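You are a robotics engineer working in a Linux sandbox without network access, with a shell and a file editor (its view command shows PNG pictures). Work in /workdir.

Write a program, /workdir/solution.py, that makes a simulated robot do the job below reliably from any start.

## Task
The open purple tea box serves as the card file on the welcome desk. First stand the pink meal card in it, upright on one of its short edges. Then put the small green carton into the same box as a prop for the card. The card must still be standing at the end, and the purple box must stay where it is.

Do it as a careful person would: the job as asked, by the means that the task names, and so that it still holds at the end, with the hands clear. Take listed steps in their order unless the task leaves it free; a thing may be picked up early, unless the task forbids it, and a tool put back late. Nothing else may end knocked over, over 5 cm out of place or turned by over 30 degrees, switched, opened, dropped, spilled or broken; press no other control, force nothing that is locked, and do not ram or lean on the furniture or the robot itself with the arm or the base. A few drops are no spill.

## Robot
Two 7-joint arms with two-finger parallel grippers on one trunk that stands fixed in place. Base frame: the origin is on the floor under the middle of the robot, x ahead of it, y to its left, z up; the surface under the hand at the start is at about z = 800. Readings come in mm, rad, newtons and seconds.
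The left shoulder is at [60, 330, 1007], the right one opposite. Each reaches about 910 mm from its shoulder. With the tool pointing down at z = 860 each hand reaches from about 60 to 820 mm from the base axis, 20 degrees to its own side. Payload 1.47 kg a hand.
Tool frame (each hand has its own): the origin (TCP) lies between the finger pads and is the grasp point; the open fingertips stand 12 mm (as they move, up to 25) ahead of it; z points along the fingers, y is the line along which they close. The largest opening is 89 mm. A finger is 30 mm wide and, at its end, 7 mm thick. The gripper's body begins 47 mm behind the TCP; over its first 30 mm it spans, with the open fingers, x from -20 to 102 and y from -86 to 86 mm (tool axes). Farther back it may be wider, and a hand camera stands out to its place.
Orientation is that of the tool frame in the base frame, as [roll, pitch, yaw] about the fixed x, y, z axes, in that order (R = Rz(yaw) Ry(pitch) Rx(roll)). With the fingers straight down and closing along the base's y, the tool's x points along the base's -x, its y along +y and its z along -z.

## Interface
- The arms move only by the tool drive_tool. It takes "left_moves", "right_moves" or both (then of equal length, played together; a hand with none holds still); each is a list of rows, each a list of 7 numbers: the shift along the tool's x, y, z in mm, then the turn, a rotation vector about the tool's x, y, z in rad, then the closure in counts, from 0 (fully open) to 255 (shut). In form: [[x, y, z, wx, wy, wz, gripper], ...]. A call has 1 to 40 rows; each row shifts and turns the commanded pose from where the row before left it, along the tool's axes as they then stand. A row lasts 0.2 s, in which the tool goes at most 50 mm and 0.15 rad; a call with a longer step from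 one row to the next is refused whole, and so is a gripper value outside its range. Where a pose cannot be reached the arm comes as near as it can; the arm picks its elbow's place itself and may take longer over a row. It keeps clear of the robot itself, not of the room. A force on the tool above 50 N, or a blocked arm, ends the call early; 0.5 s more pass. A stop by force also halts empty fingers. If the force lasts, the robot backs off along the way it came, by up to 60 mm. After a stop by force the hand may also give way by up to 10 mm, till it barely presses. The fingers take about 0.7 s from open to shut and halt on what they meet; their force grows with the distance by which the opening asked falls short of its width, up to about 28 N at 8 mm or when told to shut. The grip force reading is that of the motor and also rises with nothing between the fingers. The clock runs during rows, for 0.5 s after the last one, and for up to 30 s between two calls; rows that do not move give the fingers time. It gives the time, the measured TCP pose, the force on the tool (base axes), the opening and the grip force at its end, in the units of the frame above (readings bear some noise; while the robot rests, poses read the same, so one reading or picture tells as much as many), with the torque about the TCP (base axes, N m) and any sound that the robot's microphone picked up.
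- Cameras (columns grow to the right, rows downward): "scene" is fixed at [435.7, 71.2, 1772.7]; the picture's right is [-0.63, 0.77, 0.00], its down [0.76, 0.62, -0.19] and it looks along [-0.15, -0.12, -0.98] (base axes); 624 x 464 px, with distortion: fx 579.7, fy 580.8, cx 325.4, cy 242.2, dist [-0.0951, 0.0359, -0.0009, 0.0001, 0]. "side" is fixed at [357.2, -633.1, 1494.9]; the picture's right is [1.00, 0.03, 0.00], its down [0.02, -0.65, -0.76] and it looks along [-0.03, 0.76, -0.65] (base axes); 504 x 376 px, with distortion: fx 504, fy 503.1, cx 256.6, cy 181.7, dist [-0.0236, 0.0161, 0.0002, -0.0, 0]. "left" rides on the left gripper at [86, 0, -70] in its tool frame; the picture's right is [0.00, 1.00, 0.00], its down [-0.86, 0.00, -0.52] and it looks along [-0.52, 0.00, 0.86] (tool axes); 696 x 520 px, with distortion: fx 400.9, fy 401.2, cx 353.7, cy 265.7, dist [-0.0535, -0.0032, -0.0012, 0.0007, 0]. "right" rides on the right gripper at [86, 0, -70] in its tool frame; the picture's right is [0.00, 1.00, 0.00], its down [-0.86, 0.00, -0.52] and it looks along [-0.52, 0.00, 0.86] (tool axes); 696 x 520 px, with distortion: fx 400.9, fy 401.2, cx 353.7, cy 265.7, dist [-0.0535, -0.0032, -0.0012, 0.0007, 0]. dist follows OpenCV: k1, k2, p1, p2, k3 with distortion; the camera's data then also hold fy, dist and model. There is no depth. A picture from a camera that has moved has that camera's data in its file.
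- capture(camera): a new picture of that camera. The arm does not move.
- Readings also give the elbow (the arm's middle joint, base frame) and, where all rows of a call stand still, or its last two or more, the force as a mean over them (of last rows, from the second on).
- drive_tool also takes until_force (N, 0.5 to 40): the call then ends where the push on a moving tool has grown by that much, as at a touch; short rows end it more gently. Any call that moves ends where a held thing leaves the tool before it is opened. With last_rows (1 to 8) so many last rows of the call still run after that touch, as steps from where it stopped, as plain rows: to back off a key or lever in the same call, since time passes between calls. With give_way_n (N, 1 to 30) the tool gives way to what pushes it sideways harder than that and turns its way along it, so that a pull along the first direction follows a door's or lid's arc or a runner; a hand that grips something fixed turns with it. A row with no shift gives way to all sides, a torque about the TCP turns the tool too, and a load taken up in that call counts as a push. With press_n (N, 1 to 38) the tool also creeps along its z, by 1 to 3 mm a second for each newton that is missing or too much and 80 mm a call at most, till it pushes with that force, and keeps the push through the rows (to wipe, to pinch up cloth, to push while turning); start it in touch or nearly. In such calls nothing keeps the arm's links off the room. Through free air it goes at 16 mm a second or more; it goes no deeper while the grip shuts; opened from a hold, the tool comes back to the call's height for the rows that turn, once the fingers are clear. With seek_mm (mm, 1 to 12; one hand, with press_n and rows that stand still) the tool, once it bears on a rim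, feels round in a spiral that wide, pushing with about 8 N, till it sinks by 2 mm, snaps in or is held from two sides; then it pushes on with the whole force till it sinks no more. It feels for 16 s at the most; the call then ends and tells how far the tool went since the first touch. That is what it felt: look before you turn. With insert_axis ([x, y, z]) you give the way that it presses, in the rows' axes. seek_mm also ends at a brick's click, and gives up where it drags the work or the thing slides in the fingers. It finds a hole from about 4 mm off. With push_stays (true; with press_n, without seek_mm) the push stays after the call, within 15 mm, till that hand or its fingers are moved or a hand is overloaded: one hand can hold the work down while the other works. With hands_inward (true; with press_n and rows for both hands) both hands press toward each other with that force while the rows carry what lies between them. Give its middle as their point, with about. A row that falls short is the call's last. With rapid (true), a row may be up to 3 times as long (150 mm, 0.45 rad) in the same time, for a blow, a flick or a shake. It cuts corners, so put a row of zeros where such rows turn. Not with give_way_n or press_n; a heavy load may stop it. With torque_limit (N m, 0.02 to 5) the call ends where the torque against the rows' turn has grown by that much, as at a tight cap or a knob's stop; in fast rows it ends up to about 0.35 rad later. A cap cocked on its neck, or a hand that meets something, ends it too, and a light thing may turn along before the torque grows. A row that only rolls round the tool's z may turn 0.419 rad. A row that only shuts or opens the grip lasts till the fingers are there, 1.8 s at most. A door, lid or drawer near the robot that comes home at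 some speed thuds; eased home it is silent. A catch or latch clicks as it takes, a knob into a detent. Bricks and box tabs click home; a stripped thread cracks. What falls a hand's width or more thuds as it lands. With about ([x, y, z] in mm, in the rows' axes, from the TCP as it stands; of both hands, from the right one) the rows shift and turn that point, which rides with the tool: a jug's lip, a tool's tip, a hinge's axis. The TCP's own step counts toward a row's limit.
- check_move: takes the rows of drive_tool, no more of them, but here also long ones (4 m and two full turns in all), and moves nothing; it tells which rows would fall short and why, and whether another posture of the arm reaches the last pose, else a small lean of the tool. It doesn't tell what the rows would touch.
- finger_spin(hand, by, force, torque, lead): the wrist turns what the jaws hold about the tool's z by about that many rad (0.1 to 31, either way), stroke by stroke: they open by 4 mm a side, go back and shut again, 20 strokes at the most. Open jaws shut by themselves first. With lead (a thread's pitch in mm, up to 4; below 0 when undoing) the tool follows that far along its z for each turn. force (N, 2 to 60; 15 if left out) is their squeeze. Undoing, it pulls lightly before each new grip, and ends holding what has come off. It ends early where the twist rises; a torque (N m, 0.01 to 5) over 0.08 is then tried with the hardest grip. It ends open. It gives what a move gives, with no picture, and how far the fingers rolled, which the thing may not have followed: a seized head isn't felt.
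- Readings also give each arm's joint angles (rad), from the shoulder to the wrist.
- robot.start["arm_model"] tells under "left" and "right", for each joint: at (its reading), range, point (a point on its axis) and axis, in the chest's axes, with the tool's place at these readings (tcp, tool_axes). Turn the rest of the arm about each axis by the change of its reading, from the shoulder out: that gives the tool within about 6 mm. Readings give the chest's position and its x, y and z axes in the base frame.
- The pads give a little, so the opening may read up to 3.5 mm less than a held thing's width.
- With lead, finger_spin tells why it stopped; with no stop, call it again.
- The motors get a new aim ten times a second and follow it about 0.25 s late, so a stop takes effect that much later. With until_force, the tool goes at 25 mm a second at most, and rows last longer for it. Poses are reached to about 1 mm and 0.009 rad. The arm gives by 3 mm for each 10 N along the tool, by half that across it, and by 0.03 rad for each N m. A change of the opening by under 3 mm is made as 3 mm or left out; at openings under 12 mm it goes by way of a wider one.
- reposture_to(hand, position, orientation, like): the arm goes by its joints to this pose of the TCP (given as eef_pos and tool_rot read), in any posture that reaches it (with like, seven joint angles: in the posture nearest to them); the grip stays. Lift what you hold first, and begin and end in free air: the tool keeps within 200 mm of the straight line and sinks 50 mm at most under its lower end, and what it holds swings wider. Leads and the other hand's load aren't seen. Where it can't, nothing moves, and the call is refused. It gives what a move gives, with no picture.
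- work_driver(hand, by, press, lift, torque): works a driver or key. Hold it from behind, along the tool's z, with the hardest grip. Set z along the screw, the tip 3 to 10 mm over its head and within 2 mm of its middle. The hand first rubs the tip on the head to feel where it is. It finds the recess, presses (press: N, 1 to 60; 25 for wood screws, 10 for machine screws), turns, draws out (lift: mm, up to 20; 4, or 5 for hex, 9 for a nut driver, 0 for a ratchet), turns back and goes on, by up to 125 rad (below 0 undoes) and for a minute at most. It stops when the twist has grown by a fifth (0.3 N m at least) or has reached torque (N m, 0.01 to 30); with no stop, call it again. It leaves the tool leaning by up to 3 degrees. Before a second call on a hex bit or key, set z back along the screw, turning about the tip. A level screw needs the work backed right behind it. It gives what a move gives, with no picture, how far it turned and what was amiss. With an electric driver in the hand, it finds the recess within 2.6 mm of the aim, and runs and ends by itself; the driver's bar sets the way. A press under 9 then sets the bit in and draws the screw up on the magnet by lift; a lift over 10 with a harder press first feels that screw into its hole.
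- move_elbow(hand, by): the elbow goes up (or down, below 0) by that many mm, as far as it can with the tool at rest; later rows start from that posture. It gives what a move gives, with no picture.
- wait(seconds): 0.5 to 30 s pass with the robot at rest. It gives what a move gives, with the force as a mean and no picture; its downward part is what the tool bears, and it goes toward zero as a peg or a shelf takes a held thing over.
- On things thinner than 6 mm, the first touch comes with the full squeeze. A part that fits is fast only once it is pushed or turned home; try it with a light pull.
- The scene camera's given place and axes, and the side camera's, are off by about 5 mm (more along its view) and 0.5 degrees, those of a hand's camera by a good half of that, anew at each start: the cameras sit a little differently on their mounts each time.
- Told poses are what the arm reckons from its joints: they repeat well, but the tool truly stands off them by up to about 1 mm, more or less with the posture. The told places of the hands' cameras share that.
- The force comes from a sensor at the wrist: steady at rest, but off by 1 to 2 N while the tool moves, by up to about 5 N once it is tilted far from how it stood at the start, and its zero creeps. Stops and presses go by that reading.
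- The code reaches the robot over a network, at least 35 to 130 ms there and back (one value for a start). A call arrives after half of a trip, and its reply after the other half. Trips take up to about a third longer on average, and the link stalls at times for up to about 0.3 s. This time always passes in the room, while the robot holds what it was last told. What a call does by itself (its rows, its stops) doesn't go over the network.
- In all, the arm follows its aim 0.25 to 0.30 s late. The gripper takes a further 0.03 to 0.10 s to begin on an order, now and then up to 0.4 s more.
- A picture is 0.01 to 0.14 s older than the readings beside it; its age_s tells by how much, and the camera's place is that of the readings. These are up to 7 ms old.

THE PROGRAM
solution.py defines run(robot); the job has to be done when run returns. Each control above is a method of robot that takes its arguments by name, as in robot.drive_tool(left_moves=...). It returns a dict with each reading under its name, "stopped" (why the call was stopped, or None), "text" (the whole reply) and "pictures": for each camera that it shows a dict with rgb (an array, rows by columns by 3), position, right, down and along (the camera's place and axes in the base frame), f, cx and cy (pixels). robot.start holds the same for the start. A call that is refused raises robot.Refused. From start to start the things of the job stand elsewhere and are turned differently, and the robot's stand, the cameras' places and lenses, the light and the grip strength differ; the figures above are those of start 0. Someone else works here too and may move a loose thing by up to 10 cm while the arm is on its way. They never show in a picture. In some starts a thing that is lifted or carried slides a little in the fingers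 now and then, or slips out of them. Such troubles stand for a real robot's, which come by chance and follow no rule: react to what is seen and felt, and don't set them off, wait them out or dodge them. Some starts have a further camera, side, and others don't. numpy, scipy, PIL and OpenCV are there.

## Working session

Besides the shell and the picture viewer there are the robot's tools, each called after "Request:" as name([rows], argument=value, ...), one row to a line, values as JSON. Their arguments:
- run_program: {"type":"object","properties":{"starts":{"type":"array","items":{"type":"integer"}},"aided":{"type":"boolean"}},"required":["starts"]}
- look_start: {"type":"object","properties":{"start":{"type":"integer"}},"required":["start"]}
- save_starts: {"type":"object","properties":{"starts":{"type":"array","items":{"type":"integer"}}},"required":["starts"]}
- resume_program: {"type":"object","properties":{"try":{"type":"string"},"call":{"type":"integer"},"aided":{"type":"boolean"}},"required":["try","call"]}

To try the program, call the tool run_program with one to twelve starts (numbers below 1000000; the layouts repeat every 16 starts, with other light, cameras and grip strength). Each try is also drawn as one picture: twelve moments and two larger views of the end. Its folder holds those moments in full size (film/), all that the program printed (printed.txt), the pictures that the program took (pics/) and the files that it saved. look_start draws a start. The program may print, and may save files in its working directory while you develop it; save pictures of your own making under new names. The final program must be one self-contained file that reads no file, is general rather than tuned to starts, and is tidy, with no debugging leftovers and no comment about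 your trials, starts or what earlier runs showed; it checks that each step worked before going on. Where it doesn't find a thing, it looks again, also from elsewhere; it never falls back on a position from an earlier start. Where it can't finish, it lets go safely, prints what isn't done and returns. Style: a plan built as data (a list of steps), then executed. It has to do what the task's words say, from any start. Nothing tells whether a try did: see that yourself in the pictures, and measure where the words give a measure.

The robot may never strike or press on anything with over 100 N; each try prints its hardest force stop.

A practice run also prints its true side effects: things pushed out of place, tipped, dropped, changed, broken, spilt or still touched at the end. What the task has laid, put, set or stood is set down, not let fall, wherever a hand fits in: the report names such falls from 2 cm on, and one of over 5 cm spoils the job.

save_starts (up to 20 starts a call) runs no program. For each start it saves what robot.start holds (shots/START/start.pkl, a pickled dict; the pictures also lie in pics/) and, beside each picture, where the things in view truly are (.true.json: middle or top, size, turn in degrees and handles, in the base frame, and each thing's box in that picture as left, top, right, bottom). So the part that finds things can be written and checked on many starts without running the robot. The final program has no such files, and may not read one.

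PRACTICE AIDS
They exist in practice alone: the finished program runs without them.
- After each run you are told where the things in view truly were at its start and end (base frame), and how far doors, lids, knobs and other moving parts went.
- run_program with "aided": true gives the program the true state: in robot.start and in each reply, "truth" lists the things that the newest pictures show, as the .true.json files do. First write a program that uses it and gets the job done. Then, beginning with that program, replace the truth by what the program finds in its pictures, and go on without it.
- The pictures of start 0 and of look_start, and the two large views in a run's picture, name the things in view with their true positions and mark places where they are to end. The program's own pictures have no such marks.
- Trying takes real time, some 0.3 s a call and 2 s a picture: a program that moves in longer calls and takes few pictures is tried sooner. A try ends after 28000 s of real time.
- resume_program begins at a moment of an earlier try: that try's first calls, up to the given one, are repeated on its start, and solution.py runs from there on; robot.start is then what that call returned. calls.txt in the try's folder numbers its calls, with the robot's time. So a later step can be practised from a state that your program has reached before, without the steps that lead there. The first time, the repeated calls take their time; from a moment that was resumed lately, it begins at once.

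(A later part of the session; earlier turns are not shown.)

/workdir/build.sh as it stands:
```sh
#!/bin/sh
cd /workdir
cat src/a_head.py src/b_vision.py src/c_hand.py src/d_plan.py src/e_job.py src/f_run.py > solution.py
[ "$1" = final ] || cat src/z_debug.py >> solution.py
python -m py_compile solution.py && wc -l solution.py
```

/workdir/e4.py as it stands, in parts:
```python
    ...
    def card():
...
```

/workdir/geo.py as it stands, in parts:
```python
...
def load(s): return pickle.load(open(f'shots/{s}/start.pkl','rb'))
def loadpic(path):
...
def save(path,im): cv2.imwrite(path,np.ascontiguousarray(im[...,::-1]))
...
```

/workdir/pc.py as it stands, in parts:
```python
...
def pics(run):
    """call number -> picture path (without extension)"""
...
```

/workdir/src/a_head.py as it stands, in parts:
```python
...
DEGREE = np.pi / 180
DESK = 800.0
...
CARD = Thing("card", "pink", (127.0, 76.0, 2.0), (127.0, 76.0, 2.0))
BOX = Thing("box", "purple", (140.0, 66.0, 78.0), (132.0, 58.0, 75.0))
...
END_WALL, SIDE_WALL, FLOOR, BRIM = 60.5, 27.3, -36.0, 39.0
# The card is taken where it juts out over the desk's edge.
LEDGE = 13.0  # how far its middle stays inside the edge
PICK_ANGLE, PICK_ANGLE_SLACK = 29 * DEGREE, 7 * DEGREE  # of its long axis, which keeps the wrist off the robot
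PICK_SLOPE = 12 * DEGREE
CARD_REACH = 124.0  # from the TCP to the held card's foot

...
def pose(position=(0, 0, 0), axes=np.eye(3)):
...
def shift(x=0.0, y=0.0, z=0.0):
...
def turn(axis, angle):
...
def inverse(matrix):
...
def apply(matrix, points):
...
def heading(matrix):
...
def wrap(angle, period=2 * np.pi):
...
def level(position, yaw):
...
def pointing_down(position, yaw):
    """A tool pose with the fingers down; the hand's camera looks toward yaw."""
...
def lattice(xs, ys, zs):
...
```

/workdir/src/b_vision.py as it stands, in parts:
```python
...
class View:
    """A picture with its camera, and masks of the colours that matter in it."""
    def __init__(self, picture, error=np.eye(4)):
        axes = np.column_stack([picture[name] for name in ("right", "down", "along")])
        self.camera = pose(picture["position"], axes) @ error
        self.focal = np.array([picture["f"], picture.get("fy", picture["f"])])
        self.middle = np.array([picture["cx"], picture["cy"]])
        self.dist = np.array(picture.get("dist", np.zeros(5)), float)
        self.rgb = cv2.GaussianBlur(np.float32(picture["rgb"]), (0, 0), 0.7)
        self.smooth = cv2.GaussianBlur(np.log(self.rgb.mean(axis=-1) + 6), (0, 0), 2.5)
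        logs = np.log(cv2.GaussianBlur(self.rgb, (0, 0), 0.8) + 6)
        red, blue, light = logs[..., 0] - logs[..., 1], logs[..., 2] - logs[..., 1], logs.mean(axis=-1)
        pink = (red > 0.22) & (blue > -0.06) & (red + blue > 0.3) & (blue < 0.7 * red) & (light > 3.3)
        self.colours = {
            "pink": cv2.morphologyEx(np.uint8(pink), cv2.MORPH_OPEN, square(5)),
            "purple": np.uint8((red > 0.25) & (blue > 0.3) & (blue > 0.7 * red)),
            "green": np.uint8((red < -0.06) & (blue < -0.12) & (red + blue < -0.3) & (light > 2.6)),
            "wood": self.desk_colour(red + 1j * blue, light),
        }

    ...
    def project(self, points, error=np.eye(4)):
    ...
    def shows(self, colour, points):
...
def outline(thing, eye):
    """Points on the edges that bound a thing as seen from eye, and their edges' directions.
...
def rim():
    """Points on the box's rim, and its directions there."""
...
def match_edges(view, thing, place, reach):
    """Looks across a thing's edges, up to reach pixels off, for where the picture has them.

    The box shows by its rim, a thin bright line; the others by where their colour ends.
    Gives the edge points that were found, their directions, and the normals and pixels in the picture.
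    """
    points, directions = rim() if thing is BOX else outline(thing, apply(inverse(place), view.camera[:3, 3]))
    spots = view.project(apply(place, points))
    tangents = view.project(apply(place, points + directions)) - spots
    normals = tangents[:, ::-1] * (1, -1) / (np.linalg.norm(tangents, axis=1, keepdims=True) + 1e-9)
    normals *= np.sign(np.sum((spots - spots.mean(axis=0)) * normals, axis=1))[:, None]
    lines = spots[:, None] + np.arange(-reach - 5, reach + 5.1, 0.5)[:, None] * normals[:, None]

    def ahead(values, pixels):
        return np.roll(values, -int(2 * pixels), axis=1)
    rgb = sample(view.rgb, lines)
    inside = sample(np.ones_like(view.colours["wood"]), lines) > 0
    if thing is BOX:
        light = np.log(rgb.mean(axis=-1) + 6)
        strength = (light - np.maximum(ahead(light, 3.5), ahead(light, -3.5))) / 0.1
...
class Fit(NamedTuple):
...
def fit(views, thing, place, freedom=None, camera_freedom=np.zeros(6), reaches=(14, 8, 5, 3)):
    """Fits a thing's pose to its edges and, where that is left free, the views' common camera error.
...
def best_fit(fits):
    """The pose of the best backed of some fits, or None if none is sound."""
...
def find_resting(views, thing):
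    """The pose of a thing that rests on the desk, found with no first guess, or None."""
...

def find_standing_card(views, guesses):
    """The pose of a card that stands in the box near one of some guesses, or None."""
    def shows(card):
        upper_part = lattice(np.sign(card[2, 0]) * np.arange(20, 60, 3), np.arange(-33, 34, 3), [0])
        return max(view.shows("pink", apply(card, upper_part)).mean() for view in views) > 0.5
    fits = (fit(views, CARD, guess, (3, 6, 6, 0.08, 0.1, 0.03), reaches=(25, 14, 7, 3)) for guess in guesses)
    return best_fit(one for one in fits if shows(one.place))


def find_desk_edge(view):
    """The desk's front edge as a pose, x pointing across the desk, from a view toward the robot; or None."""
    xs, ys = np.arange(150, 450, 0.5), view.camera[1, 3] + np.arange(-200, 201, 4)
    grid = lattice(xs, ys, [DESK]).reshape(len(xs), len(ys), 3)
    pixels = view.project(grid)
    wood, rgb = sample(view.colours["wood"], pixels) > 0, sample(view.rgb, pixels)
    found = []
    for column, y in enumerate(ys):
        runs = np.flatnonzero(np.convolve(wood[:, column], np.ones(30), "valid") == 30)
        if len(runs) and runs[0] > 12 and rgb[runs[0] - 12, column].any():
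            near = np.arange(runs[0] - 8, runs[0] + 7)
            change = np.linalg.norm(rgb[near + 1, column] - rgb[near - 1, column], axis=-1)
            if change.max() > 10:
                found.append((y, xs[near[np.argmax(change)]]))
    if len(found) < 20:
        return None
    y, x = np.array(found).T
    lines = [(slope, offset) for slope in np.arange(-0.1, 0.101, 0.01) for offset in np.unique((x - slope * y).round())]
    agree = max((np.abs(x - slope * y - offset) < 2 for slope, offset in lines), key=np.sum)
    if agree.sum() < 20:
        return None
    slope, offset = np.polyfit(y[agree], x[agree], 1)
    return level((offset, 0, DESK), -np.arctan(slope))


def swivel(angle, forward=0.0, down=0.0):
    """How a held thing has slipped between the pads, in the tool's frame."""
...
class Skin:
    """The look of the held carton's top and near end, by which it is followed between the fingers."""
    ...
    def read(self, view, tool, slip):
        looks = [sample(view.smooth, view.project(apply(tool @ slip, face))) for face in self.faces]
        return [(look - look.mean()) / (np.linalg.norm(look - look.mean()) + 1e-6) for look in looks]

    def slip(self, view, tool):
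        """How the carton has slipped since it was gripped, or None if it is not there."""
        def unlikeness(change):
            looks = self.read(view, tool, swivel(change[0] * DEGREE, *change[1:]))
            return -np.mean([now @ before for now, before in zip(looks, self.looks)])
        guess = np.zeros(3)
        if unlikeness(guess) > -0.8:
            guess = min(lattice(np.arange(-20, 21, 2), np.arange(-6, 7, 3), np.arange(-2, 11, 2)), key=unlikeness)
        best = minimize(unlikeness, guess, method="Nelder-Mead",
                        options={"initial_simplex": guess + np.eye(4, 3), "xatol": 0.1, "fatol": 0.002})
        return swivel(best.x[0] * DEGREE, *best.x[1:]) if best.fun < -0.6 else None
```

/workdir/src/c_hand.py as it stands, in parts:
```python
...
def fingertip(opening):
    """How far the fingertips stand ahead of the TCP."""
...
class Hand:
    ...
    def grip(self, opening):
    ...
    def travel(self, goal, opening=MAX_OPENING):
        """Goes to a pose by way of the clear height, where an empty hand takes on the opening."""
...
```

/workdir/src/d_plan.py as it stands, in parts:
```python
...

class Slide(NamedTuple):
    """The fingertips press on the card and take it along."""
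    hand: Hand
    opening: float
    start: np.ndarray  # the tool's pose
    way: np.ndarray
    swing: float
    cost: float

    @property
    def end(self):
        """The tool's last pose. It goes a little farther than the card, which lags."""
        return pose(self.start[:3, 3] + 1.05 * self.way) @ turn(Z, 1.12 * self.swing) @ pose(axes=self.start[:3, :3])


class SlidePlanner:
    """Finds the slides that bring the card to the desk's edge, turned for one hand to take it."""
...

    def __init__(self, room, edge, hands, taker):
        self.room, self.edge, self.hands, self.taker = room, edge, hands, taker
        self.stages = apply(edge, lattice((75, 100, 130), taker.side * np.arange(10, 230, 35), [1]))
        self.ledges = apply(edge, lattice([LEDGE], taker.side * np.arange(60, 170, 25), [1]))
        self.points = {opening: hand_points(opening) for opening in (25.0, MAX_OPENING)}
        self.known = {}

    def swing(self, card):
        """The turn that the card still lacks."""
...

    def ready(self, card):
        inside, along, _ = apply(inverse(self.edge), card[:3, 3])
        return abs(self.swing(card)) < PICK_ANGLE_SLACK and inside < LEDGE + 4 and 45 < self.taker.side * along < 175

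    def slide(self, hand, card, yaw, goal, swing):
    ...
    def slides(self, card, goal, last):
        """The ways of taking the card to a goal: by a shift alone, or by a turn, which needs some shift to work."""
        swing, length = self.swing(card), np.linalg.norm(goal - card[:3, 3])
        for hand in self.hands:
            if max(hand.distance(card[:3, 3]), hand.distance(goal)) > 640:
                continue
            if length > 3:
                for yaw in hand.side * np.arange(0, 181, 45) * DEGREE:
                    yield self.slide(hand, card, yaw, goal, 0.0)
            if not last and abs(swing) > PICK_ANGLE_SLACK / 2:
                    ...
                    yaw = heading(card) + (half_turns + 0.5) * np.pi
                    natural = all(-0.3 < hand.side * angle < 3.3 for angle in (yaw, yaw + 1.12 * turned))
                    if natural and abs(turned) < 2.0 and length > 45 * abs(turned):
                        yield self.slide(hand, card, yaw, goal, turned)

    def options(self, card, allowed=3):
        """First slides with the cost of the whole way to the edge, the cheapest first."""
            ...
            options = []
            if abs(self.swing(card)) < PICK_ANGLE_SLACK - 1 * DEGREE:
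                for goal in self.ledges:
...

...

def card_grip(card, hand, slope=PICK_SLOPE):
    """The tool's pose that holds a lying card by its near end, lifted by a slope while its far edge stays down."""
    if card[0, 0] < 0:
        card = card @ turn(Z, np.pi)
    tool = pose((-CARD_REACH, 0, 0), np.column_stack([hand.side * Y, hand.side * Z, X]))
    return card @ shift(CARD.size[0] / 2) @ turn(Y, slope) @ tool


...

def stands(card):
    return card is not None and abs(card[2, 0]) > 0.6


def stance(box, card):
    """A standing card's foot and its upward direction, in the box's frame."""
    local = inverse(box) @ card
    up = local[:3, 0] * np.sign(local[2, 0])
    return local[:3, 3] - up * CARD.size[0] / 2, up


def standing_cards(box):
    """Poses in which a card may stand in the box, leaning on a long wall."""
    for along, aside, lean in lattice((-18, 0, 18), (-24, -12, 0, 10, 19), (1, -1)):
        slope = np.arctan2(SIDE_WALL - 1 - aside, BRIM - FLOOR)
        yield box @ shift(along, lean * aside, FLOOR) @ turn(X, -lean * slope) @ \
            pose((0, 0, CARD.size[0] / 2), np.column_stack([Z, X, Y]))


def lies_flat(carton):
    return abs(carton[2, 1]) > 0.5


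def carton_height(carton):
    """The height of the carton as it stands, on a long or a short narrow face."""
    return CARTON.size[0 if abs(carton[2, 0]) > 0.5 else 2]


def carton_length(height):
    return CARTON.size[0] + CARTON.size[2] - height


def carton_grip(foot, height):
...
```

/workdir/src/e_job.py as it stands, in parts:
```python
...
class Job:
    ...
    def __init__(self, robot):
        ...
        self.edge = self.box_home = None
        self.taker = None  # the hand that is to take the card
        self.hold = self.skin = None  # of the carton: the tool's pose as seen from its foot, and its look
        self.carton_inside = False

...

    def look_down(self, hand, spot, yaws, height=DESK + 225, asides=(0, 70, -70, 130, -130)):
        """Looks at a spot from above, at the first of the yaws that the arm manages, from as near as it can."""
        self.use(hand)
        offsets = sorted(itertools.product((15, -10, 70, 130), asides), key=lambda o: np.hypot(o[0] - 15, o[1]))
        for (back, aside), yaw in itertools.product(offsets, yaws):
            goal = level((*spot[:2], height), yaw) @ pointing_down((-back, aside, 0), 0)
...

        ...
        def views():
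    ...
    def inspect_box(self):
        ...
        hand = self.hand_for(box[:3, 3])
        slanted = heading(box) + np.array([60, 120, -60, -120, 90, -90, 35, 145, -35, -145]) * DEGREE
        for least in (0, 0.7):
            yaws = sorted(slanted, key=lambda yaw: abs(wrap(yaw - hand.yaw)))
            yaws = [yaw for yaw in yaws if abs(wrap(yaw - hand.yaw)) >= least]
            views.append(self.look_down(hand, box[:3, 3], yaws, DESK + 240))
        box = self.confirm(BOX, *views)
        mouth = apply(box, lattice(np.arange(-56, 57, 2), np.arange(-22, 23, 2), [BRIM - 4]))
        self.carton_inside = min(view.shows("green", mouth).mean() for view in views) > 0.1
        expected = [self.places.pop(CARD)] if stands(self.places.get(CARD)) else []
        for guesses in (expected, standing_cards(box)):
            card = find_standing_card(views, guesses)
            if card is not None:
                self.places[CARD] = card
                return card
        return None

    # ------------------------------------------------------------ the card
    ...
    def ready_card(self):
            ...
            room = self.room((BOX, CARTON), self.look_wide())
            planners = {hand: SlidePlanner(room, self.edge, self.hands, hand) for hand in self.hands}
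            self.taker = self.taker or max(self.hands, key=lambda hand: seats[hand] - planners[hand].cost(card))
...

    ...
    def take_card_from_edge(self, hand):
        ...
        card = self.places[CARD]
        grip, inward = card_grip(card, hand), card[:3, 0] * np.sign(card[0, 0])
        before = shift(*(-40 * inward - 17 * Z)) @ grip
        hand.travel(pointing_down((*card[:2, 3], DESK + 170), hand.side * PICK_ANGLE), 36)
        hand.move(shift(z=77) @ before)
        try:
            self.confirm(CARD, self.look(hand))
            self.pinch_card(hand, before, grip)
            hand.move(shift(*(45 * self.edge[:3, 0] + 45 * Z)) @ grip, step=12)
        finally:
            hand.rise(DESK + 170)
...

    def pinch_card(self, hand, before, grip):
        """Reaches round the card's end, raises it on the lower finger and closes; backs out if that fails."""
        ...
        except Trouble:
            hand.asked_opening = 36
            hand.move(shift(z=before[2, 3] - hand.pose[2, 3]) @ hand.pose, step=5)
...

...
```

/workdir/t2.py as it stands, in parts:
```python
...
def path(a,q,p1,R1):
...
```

View /workdir/pics/m.png

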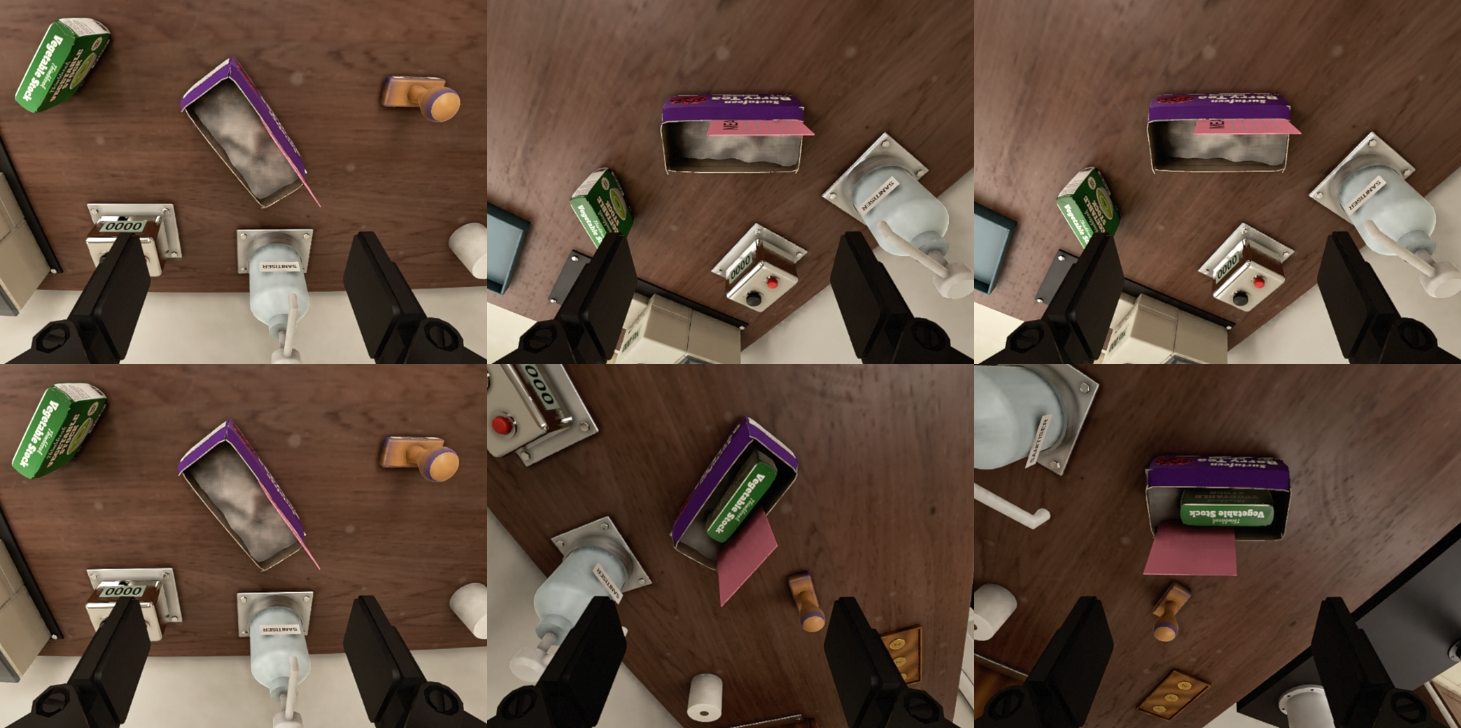

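```bash
cd /workdir && python - <<'E'
import re
p='src/b_vision.py'; s=open(p).read()
s=s.replace('''    points, directions = rim() if thing is BOX else outline(thing, apply(inverse(place), view.camera[:3, 3]))
''','''    points, directions = rim() if thing is BOX else outline(thing, apply(inverse(place), view.camera[:3, 3]))
    if thing is CARD and stands(place):
        above_brim = apply(place, points)[:, 2] > DESK + BOX.size[2] + 4
        points, directions = points[above_brim], directions[above_brim]
''')
s=s.replace('''    normals *= np.sign(np.sum((spots - spots.mean(axis=0)) * normals, axis=1))[:, None]
''','''    normals *= np.sign(np.sum((spots - view.project(apply(place, points.mean(axis=0)))) * normals, axis=1))[:, None]
''') if 0 else s
a=s.index('def find_standing_card'); b=s.index('def find_desk_edge')
s=s[:a]+'''def stands(card):
    return card is not None and abs(card[2, 0]) > 0.6


def stance(box, card):
    """A standing card's foot and its upward direction, in the box's frame."""
    local = inverse(box) @ card
    up = local[:3, 0] * np.sign(local[2, 0])
    return local[:3, 3] - up * CARD.size[0] / 2, up


def standing_cards(box):
    """Poses in which a card may stand in the box, leaning on a long wall."""
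    upright = pose((0, 0, CARD.size[0] / 2), np.column_stack([Z, X, Y]))
    for along, aside, lean in lattice(np.arange(-21, 22, 3), np.arange(-24, 25, 3), (1, -1)):
        slope = np.arctan2(SIDE_WALL - 1 - aside, BRIM - FLOOR)
        yield box @ shift(along, lean * aside, FLOOR) @ turn(X, -lean * slope) @ upright


def find_standing_card(views, box):
    """The pose of the card if it stands in the box, else None. Only its part above the brim counts."""
    heights, widths = np.arange(22, 62, 3), np.arange(-35, 36, 5)
    face, around = lattice(heights, widths, [0]), np.r_[lattice(heights, (-42, 42), [0]), lattice([68], widths, [0])]

    def pinkness(card, points):
        return np.mean([view.shows("pink", apply(card, points)) for view in views])
    guesses = sorted(standing_cards(box), key=lambda card: pinkness(card, around) - pinkness(card, face))[:3]
    fits = [fit(views, CARD, guess, (1, 8, 2, 0.06, 0.08, 0.015), reaches=(12, 7, 3)) for guess in guesses]
    return best_fit(one for one in fits if pinkness(one.place, face) > 0.5)


'''+s[b:]
open(p,'w').write(s)
p='src/d_plan.py'; s=open(p).read()
a=s.index('def stands(card)'); b=s.index('def lies_flat')
s=s[:a]+s[b:]
open(p,'w').write(s)
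E
cat > off.py <<'E'
"""offline helpers on a run's pictures"""
import re,json,pc,geo,time,numpy as np,cv2
exec(open('src/a_head.py').read()+open('src/b_vision.py').read())
np.set_printoptions(precision=1,suppress=True,linewidth=200)
def caps(run):
    return {int(m[1]):m[2] for m in re.finditer(r"^\s+(\d+) capture \{'camera': '(\w+)'\}",open(f'runs/{run}/debug.txt').read(),re.M)}
def errs(run):
    D=open(f'runs/{run}/debug.txt').read(); P=pc.pics(run); C=caps(run)
    steps=[(m[1],int(m[2])) for m in re.finditer(r'STEP (.*) call (\d+)',D)]; E={}
    for (n,a),(_,b) in zip(steps,steps[1:]):
        for h in('left','right'):
            if n==f'calibrate the {h} camera':
                vs=[View(geo.loadpic(P[c])) for c in C if a<c<=b and C[c]==h][-3:]
                pl=find_resting(vs[-1:],CARD)
                E[h]=fit(vs,CARD,pl,camera_freedom=(3,3,3,.006,.006,.006),reaches=(25,14,8,5,3)).camera_error
    return E
class Run:
    def __init__(s,run): s.P=pc.pics(run); s.C=caps(run); s.E=errs(run)
    def view(s,c): return View(geo.loadpic(s.P[c]),s.E.get(s.C[c],np.eye(4)))
    def true(s,c):
        import os
        f=s.P[c]+'.true.json'
        return json.load(open(f)) if os.path.exists(f) else None
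def montage(ims,n,f,path='pics/m.png'):
    ims=[cv2.resize(i,None,fx=f,fy=f,interpolation=cv2.INTER_AREA) for i in ims]
    h=max(i.shape[0] for i in ims); w=max(i.shape[1] for i in ims)
    ims=[np.pad(i,((0,h-i.shape[0]),(0,w-i.shape[1]),(0,0))) for i in ims]
    while len(ims)%n: ims.append(ims[0]*0)
    geo.save(path,np.vstack([np.hstack(ims[i:i+n]) for i in range(0,len(ims),n)]))
def pr(m): return 'None' if m is None else f"{m[:3,3].round(1)} {Rotation.from_matrix(m[:3,:3]).as_euler('xyz',degrees=True).round(1)}"
E
grep -n "inspect_box\|confirm box" runs/019_start0/debug.txt | grep -B1 inspect | cut -c1-170; grep -n "inspect_box\|confirm box" runs/019_start3/debug.txt | grep -B1 inspect | cut -c1-170
cat > /tmp/t.py <<'E'
from off import *
for run,sets in (('019_start0',[((156,160),(531,0,35)),((163,167),(531,0,35)),((191,195),(533,3,34)),((198,201),(533,3,34)),((225,228),(533,3,34)),((268,271),(533,3,34))]),):
    R=Run(run)
    for cs,(x,y,a) in sets:
        vs=[R.view(c) for c in cs]
        box=fit(vs,BOX,level((x,y,839),a*DEGREE),reaches=(12,7,4)).place
        t=time.time(); c=find_standing_card(vs,box)
        print(cs,pr(box),'|',c is not None and (c[:3,3],stance(box,c)[0],np.degrees(np.arcsin(stance(box,c)[1][:2]))),round(time.time()-t,1))
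E
PYTHONPATH=. python /tmp/t.py
```

```text
146:  confirm box [531.6  -0.4 839. ] [ 0.   0.  34.6] TRUE [531.0, 0.0, 839.0] 35.0 tilt 0 (0.0s)
147:  inspect_box None inside False TRUE [533.0, 32.0, 866.0] -55.0 tilt 97 carton TRUE [459.0, -173.0, 836.0] -44.0 tilt 0 (25.9s)
156:  confirm box [531.5  -0.4 839. ] [ 0.   0.  34.6] TRUE [531.0, 0.0, 839.0] 35.0 tilt 0 (0.0s)
157:  inspect_box foot [  5.8   5.9 -35. ] lean [-0.1 13.3] inside False TRUE [533.0, 32.0, 866.0] -55.0 tilt 97 carton TRUE [459.0, -173.0, 836.0] -44.0 tilt 0 (25.2s)
--
185:  confirm box [534.    2.3 839. ] [ 0.   0.  33.5] TRUE [533.0, 3.0, 839.0] 34.0 tilt 0 (0.0s)
186:  inspect_box foot [ 11.6  16.8 -37.5] lean [0.2 7.9] inside False TRUE [530.0, 30.0, 866.0] -57.0 tilt 97 carton TRUE [459.0, -173.0, 836.0] -44.0 tilt 0 (20.9s)
194:  confirm box [533.   2. 839.] [ 0.  0. 34.] TRUE [533.0, 3.0, 839.0] 34.0 tilt 0 (0.0s)
195:  inspect_box foot [ 14.4  16.5 -35.4] lean [-0.9  8.2] inside False TRUE [530.0, 30.0, 866.0] -57.0 tilt 97 carton TRUE [459.0, -173.0, 836.0] -44.0 tilt 0 (8.1s)
--
222:  confirm box [532.2   4.8 839. ] [ 0.   0.  33.6] TRUE [533.0, 4.0, 839.0] 34.0 tilt 0 (0.0s)
223:  inspect_box foot [ 21.4  21.2 -37.2] lean [-0.3  4.5] inside False TRUE [536.0, 37.0, 866.0] -56.0 tilt 96 carton TRUE [459.0, -173.0, 836.0] -44.0 tilt 0 (11.3s)
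--
267:  confirm box [533.7   4.6 839. ] [ 0.   0.  33.5] TRUE [533.0, 4.0, 839.0] 34.0 tilt 0 (0.0s)
268:  inspect_box foot [ 30.5  50.  -34.4] lean [-3.9 -8.5] inside True TRUE [537.0, 36.0, 866.0] -56.0 tilt 97 carton TRUE [523.0, 3.0, 839.0] 34.0 tilt 0 (22.0s)
125:  confirm box [560.7  28.  839. ] [  0.    0.  -94.2] TRUE [562.0, 28.0, 839.0] -94.0 tilt 0 (0.0s)
126:  inspect_box foot [-15.5 -36.7 -37.2] lean [-1.4  2.6] inside False TRUE [538.0, 49.0, 866.0] -4.0 tilt 96 carton TRUE [494.0, -159.0, 836.0] 36.0 tilt 0 (11.7s)
134:  confirm box [560.5  27.3 839. ] [  0.    0.  -94.3] TRUE [562.0, 28.0, 839.0] -94.0 tilt 0 (0.0s)
135:  inspect_box foot [ -9.8 -55.8 -35. ] lean [-4.4 11.3] inside False TRUE [538.0, 49.0, 866.0] -4.0 tilt 96 carton TRUE [494.0, -159.0, 836.0] 36.0 tilt 0 (8.3s)
--
183:  confirm box [512.   30.4 839. ] [  0.    0.  -94.2] TRUE [511.0, 32.0, 839.0] -94.0 tilt 0 (0.0s)
184:  inspect_box None inside False TRUE [487.0, 49.0, 866.0] -4.0 tilt 83 carton TRUE [494.0, -159.0, 836.0] 36.0 tilt 0 (25.2s)
193:  confirm box [511.8  30.3 839. ] [  0.    0.  -94.2] TRUE [511.0, 32.0, 839.0] -94.0 tilt 0 (0.0s)
194:  inspect_box None inside False TRUE [487.0, 49.0, 866.0] -4.0 tilt 83 carton TRUE [494.0, -159.0, 836.0] 36.0 tilt 0 (25.2s)
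226:  confirm box [511.5  31.2 839. ] [  0.    0.  -93.8] TRUE [511.0, 32.0, 839.0] -94.0 tilt 0 (0.0s)
227:  inspect_box foot [-15.5 -13.8 -36. ] lean [-0.  -8.9] inside False TRUE [487.0, 49.0, 866.0] -4.0 tilt 83 carton TRUE [494.0, -159.0, 836.0] 36.0 tilt 0 (11.7s)
--
254:  confirm box [511.9  31.6 839. ] [  0.    0.  -93.8] TRUE [511.0, 32.0, 839.0] -94.0 tilt 0 (0.0s)
255:  inspect_box foot [ 19.5 -17.5 -35. ] lean [ 0.3 -8. ] inside False TRUE [485.0, 14.0, 866.0] -4.0 tilt 96 carton TRUE [494.0, -159.0, 836.0] 36.0 tilt 0 (11.8s)
--
298:  confirm box [509.2  31.3 839. ] [  0.    0.  -93.5] TRUE [511.0, 32.0, 839.0] -94.0 tilt 0 (0.0s)
299:  inspect_box foot [ 18.2 -16.5 -38.7] lean [ 0.5 -7. ] inside True TRUE [485.0, 14.0, 866.0] -4.0 tilt 96 carton TRUE [509.0, 37.0, 839.0] 86.0 tilt 0 (10.2s)Traceback (most recent call last):
  File "/tmp/t.py", line 1, in <module>
    from off import *
  File "/workdir/off.py", line 2, in <module>
    import re,json,pc,geo,time,numpy as np,cv2
  File "/workdir/geo.py", line 1, in <module>
    import numpy as np, cv2, pickle, json
ModuleNotFoundError: No module named 'cv2'
```

```bash
cd /workdir && cat > t.py <<'E'
from off import *
for run,sets in (('019_start0',[((156,160),(531,0,35),(533,32)),((163,167),(531,0,35),(533,32)),((191,195),(533,3,34),(530,30)),((198,201),(533,3,34),(530,30)),((225,228),(533,4,34),(536,37)),((268,271),(533,4,34),(537,36))]),
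   ('019_start3',[((133,136),(562,28,-94),(538,49)),((139,142),(562,28,-94),(538,49)),((291,294),(511,32,-94),(485,14))])):
    R=Run(run)
    for cs,(x,y,a),tr in sets:
        vs=[R.view(c) for c in cs]
        box=fit(vs,BOX,level((x,y,839),a*DEGREE),reaches=(12,7,4)).place
        t=time.time(); c=find_standing_card(vs,box)
        print(cs,pr(box),'|',tr,c is not None and (c[:3,3],stance(box,c)[0],np.degrees(np.arcsin(stance(box,c)[1][:2]))),round(time.time()-t,1))
E
python t.py
```

```text
(156, 160) [531.6  -0.4 839. ] [ 0.   0.  34.6] | (533, 32) False 0.2
(163, 167) [531.5  -0.4 839. ] [ 0.   0.  34.6] | (533, 32) (array([532.7,  32.2, 865.1]), array([ 19.5,  17.3, -36.7]), array([0., 8.])) 0.2
(191, 195) [534.    2.3 839. ] [ 0.   0.  33.5] | (530, 30) (array([530. ,  30.1, 864.4]), array([ 12. ,  16.4, -37.4]), array([-0. ,  8.1])) 0.2
(198, 201) [533.   2. 839.] [ 0.  0. 34.] | (530, 30) (array([529.9,  30.2, 865.3]), array([ 13.2,  16.3, -36.6]), array([-0. ,  8.1])) 0.3
(225, 228) [532.2   4.8 839. ] [ 0.   0.  33.6] | (536, 37) (array([535.3,  37.8, 865.4]), array([ 21. ,  20.4, -36.9]), array([-0.2,  4.8])) 0.2
(268, 271) [533.7   4.6 839. ] [ 0.   0.  33.5] | (537, 36) (array([537. ,  37.2, 865.5]), array([ 20.9,  18.7, -36.7]), array([-0.1,  6.1])) 0.2
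(133, 136) [560.7  28.  839. ] [  0.    0.  -94.2] | (538, 49) (array([536.6,  47.9, 864.8]), array([-17.9, -18.6, -37.4]), array([-0.1, -6.2])) 0.2
(139, 142) [560.5  27.3 839. ] [  0.    0.  -94.3] | (538, 49) (array([536.4,  47.9, 864.4]), array([-18.7, -18.7, -37.7]), array([-0.1, -6.2])) 0.2
(291, 294) [509.2  31.3 839. ] [  0.    0.  -93.5] | (485, 14) (array([483.6,  13.9, 865.4]), array([ 18.8, -16.8, -36.7]), array([ 0.2, -7. ])) 0.3
```

```bash
cd /workdir && python - <<'E'
def sub(p,*pairs):
    s=open(p).read()
    for a,b in pairs:
        assert s.count(a)==1,(p,a,s.count(a))
        s=s.replace(a,b)
    open(p,'w').write(s)
open('ed.py','w').write('''def sub(p,*pairs):
    s=open(p).read()
    for a,b in pairs:
        assert s.count(a)==1,(p,a,s.count(a))
        s=s.replace(a,b)
    open(p,'w').write(s)
def cut(p,a,b,new):
    s=open(p).read(); i=s.index(a); j=s.index(b,i) if b else len(s)
    open(p,'w').write(s[:i]+new+s[j:])
''')
sub('src/b_vision.py',('''    guesses = sorted(standing_cards(box), key=lambda card: pinkness(card, around) - pinkness(card, face))[:3]
    fits = [fit(views, CARD, guess, (1, 8, 2, 0.06, 0.08, 0.015), reaches=(12, 7, 3)) for guess in guesses]
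    return best_fit(one for one in fits if pinkness(one.place, face) > 0.5)
''','''    guesses = sorted(standing_cards(box), key=lambda card: pinkness(card, around) - pinkness(card, face))[:3]
    facing = [view for view in views if abs(apply(inverse(guesses[0]), view.camera[:3, 3])[2]) > 30] or views
    fits = [fit(facing, CARD, guess, (1, 8, 2, 0.06, 0.08, 0.015), reaches=(12, 7, 3)) for guess in guesses]
    return best_fit(one for one in fits if pinkness(one.place, face) > 0.4)
'''))
sub('src/a_head.py',('''LEDGE = 13.0  # how far its middle stays inside the edge
PICK_ANGLE, PICK_ANGLE_SLACK = 29 * DEGREE, 7 * DEGREE  # of its long axis, which keeps the wrist off the robot
PICK_SLOPE = 12 * DEGREE
''','''LEDGE = 12.0  # how far its middle stays inside the edge
PICK_ANGLE = 34 * DEGREE  # the least by which the hand must point outward to keep its wrist off the robot
PICK_ANGLE_SLACK = 9 * DEGREE  # by which the card's long axis may differ from that
PICK_SLOPE, PICK_OPENING = 12 * DEGREE, 36.0
'''))
sub('src/d_plan.py',('''        """The tool's last pose. It goes a little farther than the card, which lags."""
        return pose(self.start[:3, 3] + 1.05 * self.way) @ turn(Z, 1.12 * self.swing) @ pose(axes=self.start[:3, :3])
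''','''        """The tool's last pose. It goes a little farther than the card, which lags."""
        return level(self.start[:3, 3] + 1.04 * self.way, overturn(self.swing)) @ pose(axes=self.start[:3, :3])
'''),
('''class Slide(NamedTuple):''','''def overturn(swing):
    """How far the fingertips must turn for the card under them to turn by a swing."""
    return swing + np.clip(swing, -12 * DEGREE, 12 * DEGREE)


class Slide(NamedTuple):'''),
('''    def __init__(self, room, edge, hands, taker):
        self.room, self.edge, self.hands, self.taker = room, edge, hands, taker
        self.stages = apply(edge, lattice((75, 100, 130), taker.side * np.arange(10, 230, 35), [1]))
        self.ledges = apply(edge, lattice([LEDGE], taker.side * np.arange(60, 170, 25), [1]))
''','''    def __init__(self, room, edge, hands, taker, spent):
        self.room, self.edge, self.hands, self.taker, self.spent = room, edge, hands, taker, spent
        self.stages = apply(edge, lattice((75, 100, 130), taker.side * np.arange(10, 260, 35), [1]))
        ledges = apply(edge, lattice([LEDGE], taker.side * np.arange(100, 205, 25), [1]))
        self.ledges = [ledge for ledge in ledges if self.untried(ledge, 20)]
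'''),
('''    def ready(self, card):
        inside, along, _ = apply(inverse(self.edge), card[:3, 3])
        return abs(self.swing(card)) < PICK_ANGLE_SLACK and inside < LEDGE + 4 and 45 < self.taker.side * along < 175
''','''    def untried(self, spot, radius):
        return all(np.linalg.norm(spot - other) > radius for other in self.spent)

    def ready(self, card):
        """Whether the card lies so that the arm can take it, and the lower finger stays off the desk."""
        finger = lattice((-15, 15), [-self.taker.side * PICK_OPENING / 2], [fingertip(PICK_OPENING)])
        juts = apply(inverse(self.edge) @ ledge_grip(card, self.taker), finger)[:, 0].max() < -4
        in_reach = 80 < self.taker.side * card[1, 3] < 225 and abs(self.swing(card)) < PICK_ANGLE_SLACK
        return juts and in_reach and self.untried(card[:3, 3], 10)
'''),
('''(yaw, yaw + 1.12 * turned))
                    if natural and abs(turned) < 2.0 and length > 45 * abs(turned):''','''(yaw, yaw + overturn(turned)))
                    if natural and abs(turned) < 2.0 and length > 45 * abs(overturn(turned)):'''),
('PICK_ANGLE_SLACK - 1 * DEGREE','PICK_ANGLE_SLACK - 2 * DEGREE'),
('''def card_grip(card, hand, slope=PICK_SLOPE):
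    """The tool's pose that holds a lying card by its near end, lifted by a slope while its far edge stays down."""
    if card[0, 0] < 0:
        card = card @ turn(Z, np.pi)
    tool = pose((-CARD_REACH, 0, 0), np.column_stack([hand.side * Y, hand.side * Z, X]))
    return card @ shift(CARD.size[0] / 2) @ turn(Y, slope) @ tool
''','''def card_grip(card, hand, slope):
    """The tool's pose that holds a lying card by one end, lifted by a slope while its far edge stays down."""
    tool = pose((-CARD_REACH, 0, 0), np.column_stack([hand.side * Y, hand.side * Z, X]))
    return card @ shift(CARD.size[0] / 2) @ turn(Y, slope) @ tool


def ledge_grip(card, hand):
    """The grip on the card's jutting end. Where the card points too little outward, the grip is askew."""
    angle = wrap(heading(card), np.pi)
    return card_grip(level(card[:3, 3], angle), hand, PICK_SLOPE) @ swivel(max(PICK_ANGLE - hand.side * angle, 0))
'''))
sub('src/e_job.py',
('''        self.taker = None  # the hand that is to take the card
''','''        self.taker = None  # the hand that is to take the card
        self.spent = []  # the spots on the desk's edge at which the card could not be taken
'''),
('''    def look_down(self, hand, spot, yaws, height=DESK + 225, asides=(0, 70, -70, 130, -130)):''','''    def look_down(self, hand, spot, yaws, height=DESK + 225, stand_off=15, asides=(0, 70, -70, 130, -130)):'''),
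('''        offsets = sorted(itertools.product((15, -10, 70, 130), asides), key=lambda o: np.hypot(o[0] - 15, o[1]))
''','''        offsets = sorted(itertools.product((15, -10, 65, 130), asides), key=lambda o: np.hypot(o[0] - stand_off, o[1]))
'''),
('''        slanted = heading(box) + np.array([60, 120, -60, -120, 90, -90, 35, 145, -35, -145]) * DEGREE
        for least in (0, 0.7):
            yaws = sorted(slanted, key=lambda yaw: abs(wrap(yaw - hand.yaw)))
            yaws = [yaw for yaw in yaws if abs(wrap(yaw - hand.yaw)) >= least]
            views.append(self.look_down(hand, box[:3, 3], yaws, DESK + 240))
''','''        slanted = heading(box) + np.array([55, 125, -55, -125]) * DEGREE
        for least in (0, 0.7):
            yaws = [yaw for yaw in slanted if abs(wrap(yaw - hand.yaw)) >= least]
            yaws.sort(key=lambda yaw: abs(wrap(yaw - hand.side * np.pi / 2)))
            views.append(self.look_down(hand, box[:3, 3], yaws, DESK + 240, stand_off=65))
'''),
('''        expected = [self.places.pop(CARD)] if stands(self.places.get(CARD)) else []
        for guesses in (expected, standing_cards(box)):
            card = find_standing_card(views, guesses)
            if card is not None:
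                self.places[CARD] = card
                return card
        return None
''','''        card = self.places[CARD] = find_standing_card(views, box)
        if card is None:
            del self.places[CARD]
        return card
'''),
('SlidePlanner(room, self.edge, self.hands, hand)','SlidePlanner(room, self.edge, self.hands, hand, self.spent)'),
('''        grip, inward = card_grip(card, hand), card[:3, 0] * np.sign(card[0, 0])
        before = shift(*(-40 * inward - 17 * Z)) @ grip
        hand.travel(pointing_down((*card[:2, 3], DESK + 170), hand.side * PICK_ANGLE), 36)
''','''        grip = ledge_grip(card, hand)
        inward = grip[:3, 2] * (1, 1, 0)
        before = shift(*(-40 * inward - 17 * Z)) @ grip
        self.spent.append(card[:3, 3])
        hand.travel(pointing_down((*card[:2, 3], DESK + 170), hand.side * PICK_ANGLE), PICK_OPENING)
'''),
('''            self.pinch_card(hand, before, grip)
''','''            self.pinch_card(hand, before, grip)
            self.spent.pop()
'''),
('hand.asked_opening = 36','hand.asked_opening = PICK_OPENING'),
)
E
python t.py | cut -c1-150
cat > t4.py <<'E'
from off import *
exec(open('src/c_hand.py').read().split('class Link')[0])
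CAM=pose((86,0,-70),np.column_stack([[0,1,0],[-.86,0,-.52],[-.52,0,.86]]))
for run,cs in (('019_start0',(248,253,256)),('019_start3',(272,277,280))):
    R=Run(run); L={int(l.split()[0]):l for l in open(f'runs/{run}/debug.txt') if re.match(r'\s+\d+ [lr] ',l)}
    vs=[R.view(c) for c in cs]
    raw=[View(geo.loadpic(R.P[c])) for c in cs]
    U,_,V=np.linalg.svd(CAM[:3,:3]); CAM[:3,:3]=U@V
    tools=[r.camera@inverse(CAM) for r in raw]
    for s1,s2 in ((2.5,0),(1.5,6),(2.5,10),(1,3)):
        for v in vs:
            l=np.log(v.rgb.mean(-1)+6); v.smooth=cv2.GaussianBlur(l,(0,0),s1)-(cv2.GaussianBlur(l,(0,0),s2) if s2 else 0)
        sk=Skin(vs[0],tools[0],88,72)
        print(run,s1,s2,[(np.round([float(a@b) for a,b in zip(sk.read(v,t,np.eye(4)),sk.looks)],2).tolist(),pr(sk.slip(v,t))) for v,t in zip(vs[1:],tools[1:])])
E
python t4.py
```

```text
(156, 160) [531.6  -0.4 839. ] [ 0.   0.  34.6] | (533, 32) (array([533.1,  32. , 865.5]), array([ 19.6,  16. , -36.2]), array([0. , 8.9])) 0.2
(163, 167) [531.5  -0.4 839. ] [ 0.   0.  34.6] | (533, 32) (array([533.1,  32.2, 865.5]), array([ 19.8,  16.2, -36.3]), array([0.1, 8.7])) 0.2
(191, 195) [534.    2.3 839. ] [ 0.   0.  33.5] | (530, 30) (array([530.1,  30.5, 865.5]), array([ 12.4,  16.3, -36.3]), array([-0. ,  8.4])) 0.2
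(198, 201) [533.   2. 839.] [ 0.  0. 34.] | (530, 30) (array([530.6,  30.5, 865.6]), array([ 13.8,  15.5, -36.1]), array([0.1, 8.6])) 0.2
(225, 228) [532.2   4.8 839. ] [ 0.   0.  33.6] | (536, 37) (array([535.3,  37.8, 865.4]), array([ 21. ,  20.4, -36.9]), array([-0.2,  4.8])) 0.2
(268, 271) [533.7   4.6 839. ] [ 0.   0.  33.5] | (537, 36) (array([537. ,  37.2, 865.5]), array([ 20.9,  18.7, -36.7]), array([-0.1,  6.1])) 0.2
(133, 136) [560.7  28.  839. ] [  0.    0.  -94.2] | (538, 49) (array([536.6,  47.9, 864.8]), array([-17.9, -18.6, -37.4]), array([-0.1, -6.2])) 0.2
(139, 142) [560.5  27.3 839. ] [  0.    0.  -94.3] | (538, 49) (array([536.4,  47.9, 864.4]), array([-18.7, -18.7, -37.7]), array([-0.1, -6.2])) 0.2
(291, 294) [509.2  31.3 839. ] [  0.    0.  -93.5] | (485, 14) (array([483.6,  13.9, 865.4]), array([ 18.8, -16.8, -36.7]), array([ 0.2, -7. ])) 0.3Traceback (most recent call last):
  File "/workdir/t4.py", line 13, in <module>
    sk=Skin(vs[0],tools[0],88,72)
  File "<string>", line 478, in __init__
NameError: name 'fingertip' is not defined
```

```bash
cd /workdir && sed -i "s#^exec(open('src/a_head.py').read()+open('src/b_vision.py').read())#exec(''.join(open(f'src/{n}.py').read() for n in ('a_head','b_vision','c_hand','d_plan')))#" off.py && sed -i '2d' t4.py && python t4.py
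```

```text
019_start0 2.5 0 [([0.95, 0.92], '[ 1.6  0.  -1.3] [ 0.  -0.4  0. ]'), ([0.94, 0.9], '[ 1.7  0.  -1.3] [ 0.  -0.3  0. ]')]
019_start0 1.5 6 [([0.99, 0.99], '[-0.  0.  0.] [ 0. -0.  0.]'), ([0.99, 0.97], '[-0.1  0.   0.2] [ 0.  -0.1  0. ]')]
019_start0 2.5 10 [([0.95, 0.95], '[-0.4  0.   0.5] [0. 0. 0.]'), ([0.97, 0.94], '[-0.2  0.   0.2] [ 0.  -0.1  0. ]')]
019_start0 1 3 [([0.99, 0.99], '[-0.  0.  0.] [ 0.  -0.1  0. ]'), ([0.99, 0.98], '[-0.   0.   0.1] [ 0.  -0.1  0. ]')]
019_start3 2.5 0 [([0.84, 0.71], '[ 3.6  0.  -4.3] [0.  2.1 0. ]'), ([0.83, 0.7], '[ 4.1  0.  -5. ] [0.  2.3 0. ]')]
019_start3 1.5 6 [([0.95, 0.89], '[-0.9  0.   1.2] [ 0.  -0.7  0. ]'), ([0.94, 0.91], '[-0.7  0.   1. ] [ 0.  -0.6  0. ]')]
019_start3 2.5 10 [([0.85, 0.86], '[ 1.6  0.  -2.2] [0.  1.2 0. ]'), ([0.82, 0.86], '[ 1.8  0.  -2.3] [0.  1.3 0. ]')]
019_start3 1 3 [([0.97, 0.97], '[-0.2  0.   0.2] [ 0.  -0.2  0. ]'), ([0.97, 0.98], '[-0.2  0.   0.2] [ 0.  -0.1  0. ]')]
```

```bash
cd /workdir && python - <<'E'
from ed import *
sub('src/b_vision.py',('''        self.smooth = cv2.GaussianBlur(np.log(self.rgb.mean(axis=-1) + 6), (0, 0), 2.5)
''','''        brightness = np.log(self.rgb.mean(axis=-1) + 6)
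        self.detail = cv2.GaussianBlur(brightness, (0, 0), 1.2) - cv2.GaussianBlur(brightness, (0, 0), 3.5)
'''),('view.smooth','view.detail'),
('''            guess = min(lattice(np.arange(-20, 21, 2), np.arange(-6, 7, 3), np.arange(-2, 11, 2)), key=unlikeness)
''','''            guess = min(lattice(np.arange(-25, 26), (-4, 0, 4), np.arange(-4, 13)), key=unlikeness)
'''),('guess + np.eye(4, 3), "xatol": 0.1, "fatol": 0.002','guess + 0.5 * np.eye(4, 3), "xatol": 0.1, "fatol": 0.002'))
E
cat > t4.py <<'E'
from off import *
CAM=pose((86,0,-70),np.column_stack([[0,1,0],[-.86,0,-.52],[-.52,0,.86]]))
U,_,V=np.linalg.svd(CAM[:3,:3]); CAM[:3,:3]=U@V
rng=np.random.default_rng(0)
for run,cs in (('019_start0',(248,253,256)),('019_start3',(272,277,280))):
    R=Run(run)
    vs=[R.view(c) for c in cs]
    tools=[View(geo.loadpic(R.P[c])).camera@inverse(CAM) for c in cs]
    sk=Skin(vs[0],tools[0],88,72)
    for k in range(7):
        a,f,d=rng.uniform((-20,-3,0),(20,3,8))*(k>0)
        s=swivel(a*DEGREE,f,d); t=time.time(); r=sk.slip(vs[1+k%2],tools[1+k%2]@inverse(s))
        print(pr(s),'|',pr(r),round(time.time()-t,1))
    print('wrong place',pr(sk.slip(R.view(cs[-1]+12 if cs[-1]+12 in R.P else cs[-1]+11),tools[2])))
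E
python t4.py
```

```text
[0. 0. 0.] [0. 0. 0.] | [-0.1  0.   0.1] [ 0.  -0.1  0. ] 0.0
[6.8 0.  8.1] [  0.  -19.3   0. ] | [6.8 0.  8.2] [  0.  -19.4   0. ] 0.7
[0.3 0.  4.4] [0.  4.3 0. ] | [0.2 0.  4.5] [0.  4.2 0. ] 0.7
[-2.6  0.   0.7] [ 0.  17.4  0. ] | [-2.6  0.   0.8] [ 0.  17.3  0. ] 0.7
[-6.5  0.   6.3] [ 0.  14.3  0. ] | [-6.5  0.   6.4] [ 0.  14.2  0. ] 0.7
[5.5 0.  4.7] [  0. -13.   0.] | [5.4 0.  4.8] [  0. -13.   0.] 0.7
[1.6 0.  0.4] [ 0. -8.  0.] | [1.5 0.  0.5] [ 0.  -8.1  0. ] 0.7
wrong place None
[0. 0. 0.] [0. 0. 0.] | [-0.5  0.   0.6] [ 0.  -0.3  0. ] 0.0
[-1.9  0.   8. ] [0.  4.6 0. ] | [-2.1  0.   8.3] [0.  4.4 0. ] 0.7
[-3.8  0.   6. ] [ 0.  19.2  0. ] | [-4.   0.   6.6] [ 0.  18.9  0. ] 0.7
[-2.6  0.   1.2] [0.  7.5 0. ] | [-2.8  0.   1.6] [0.  7.4 0. ] 0.7
[-2.2  0.   2.7] [0.  8.9 0. ] | [-2.4  0.   3.1] [0.  8.6 0. ] 0.7
[2.5 0.  7.5] [ 0.  -0.6  0. ] | [2.2 0.  7.9] [ 0.  -0.8  0. ] 0.7
[1.9 0.  2.6] [ 0.  -5.7  0. ] | [1.6 0.  3. ] [ 0.  -5.9  0. ] 0.7
wrong place None
```

```bash
cd /workdir && ./build.sh && awk 'length>120{print FILENAME": "FNR}' src/[a-f]*.py; python -m pyflakes solution.py 2>&1 | head
```

```text
1515 solution.py
python3.13: No module named pyflakes
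```

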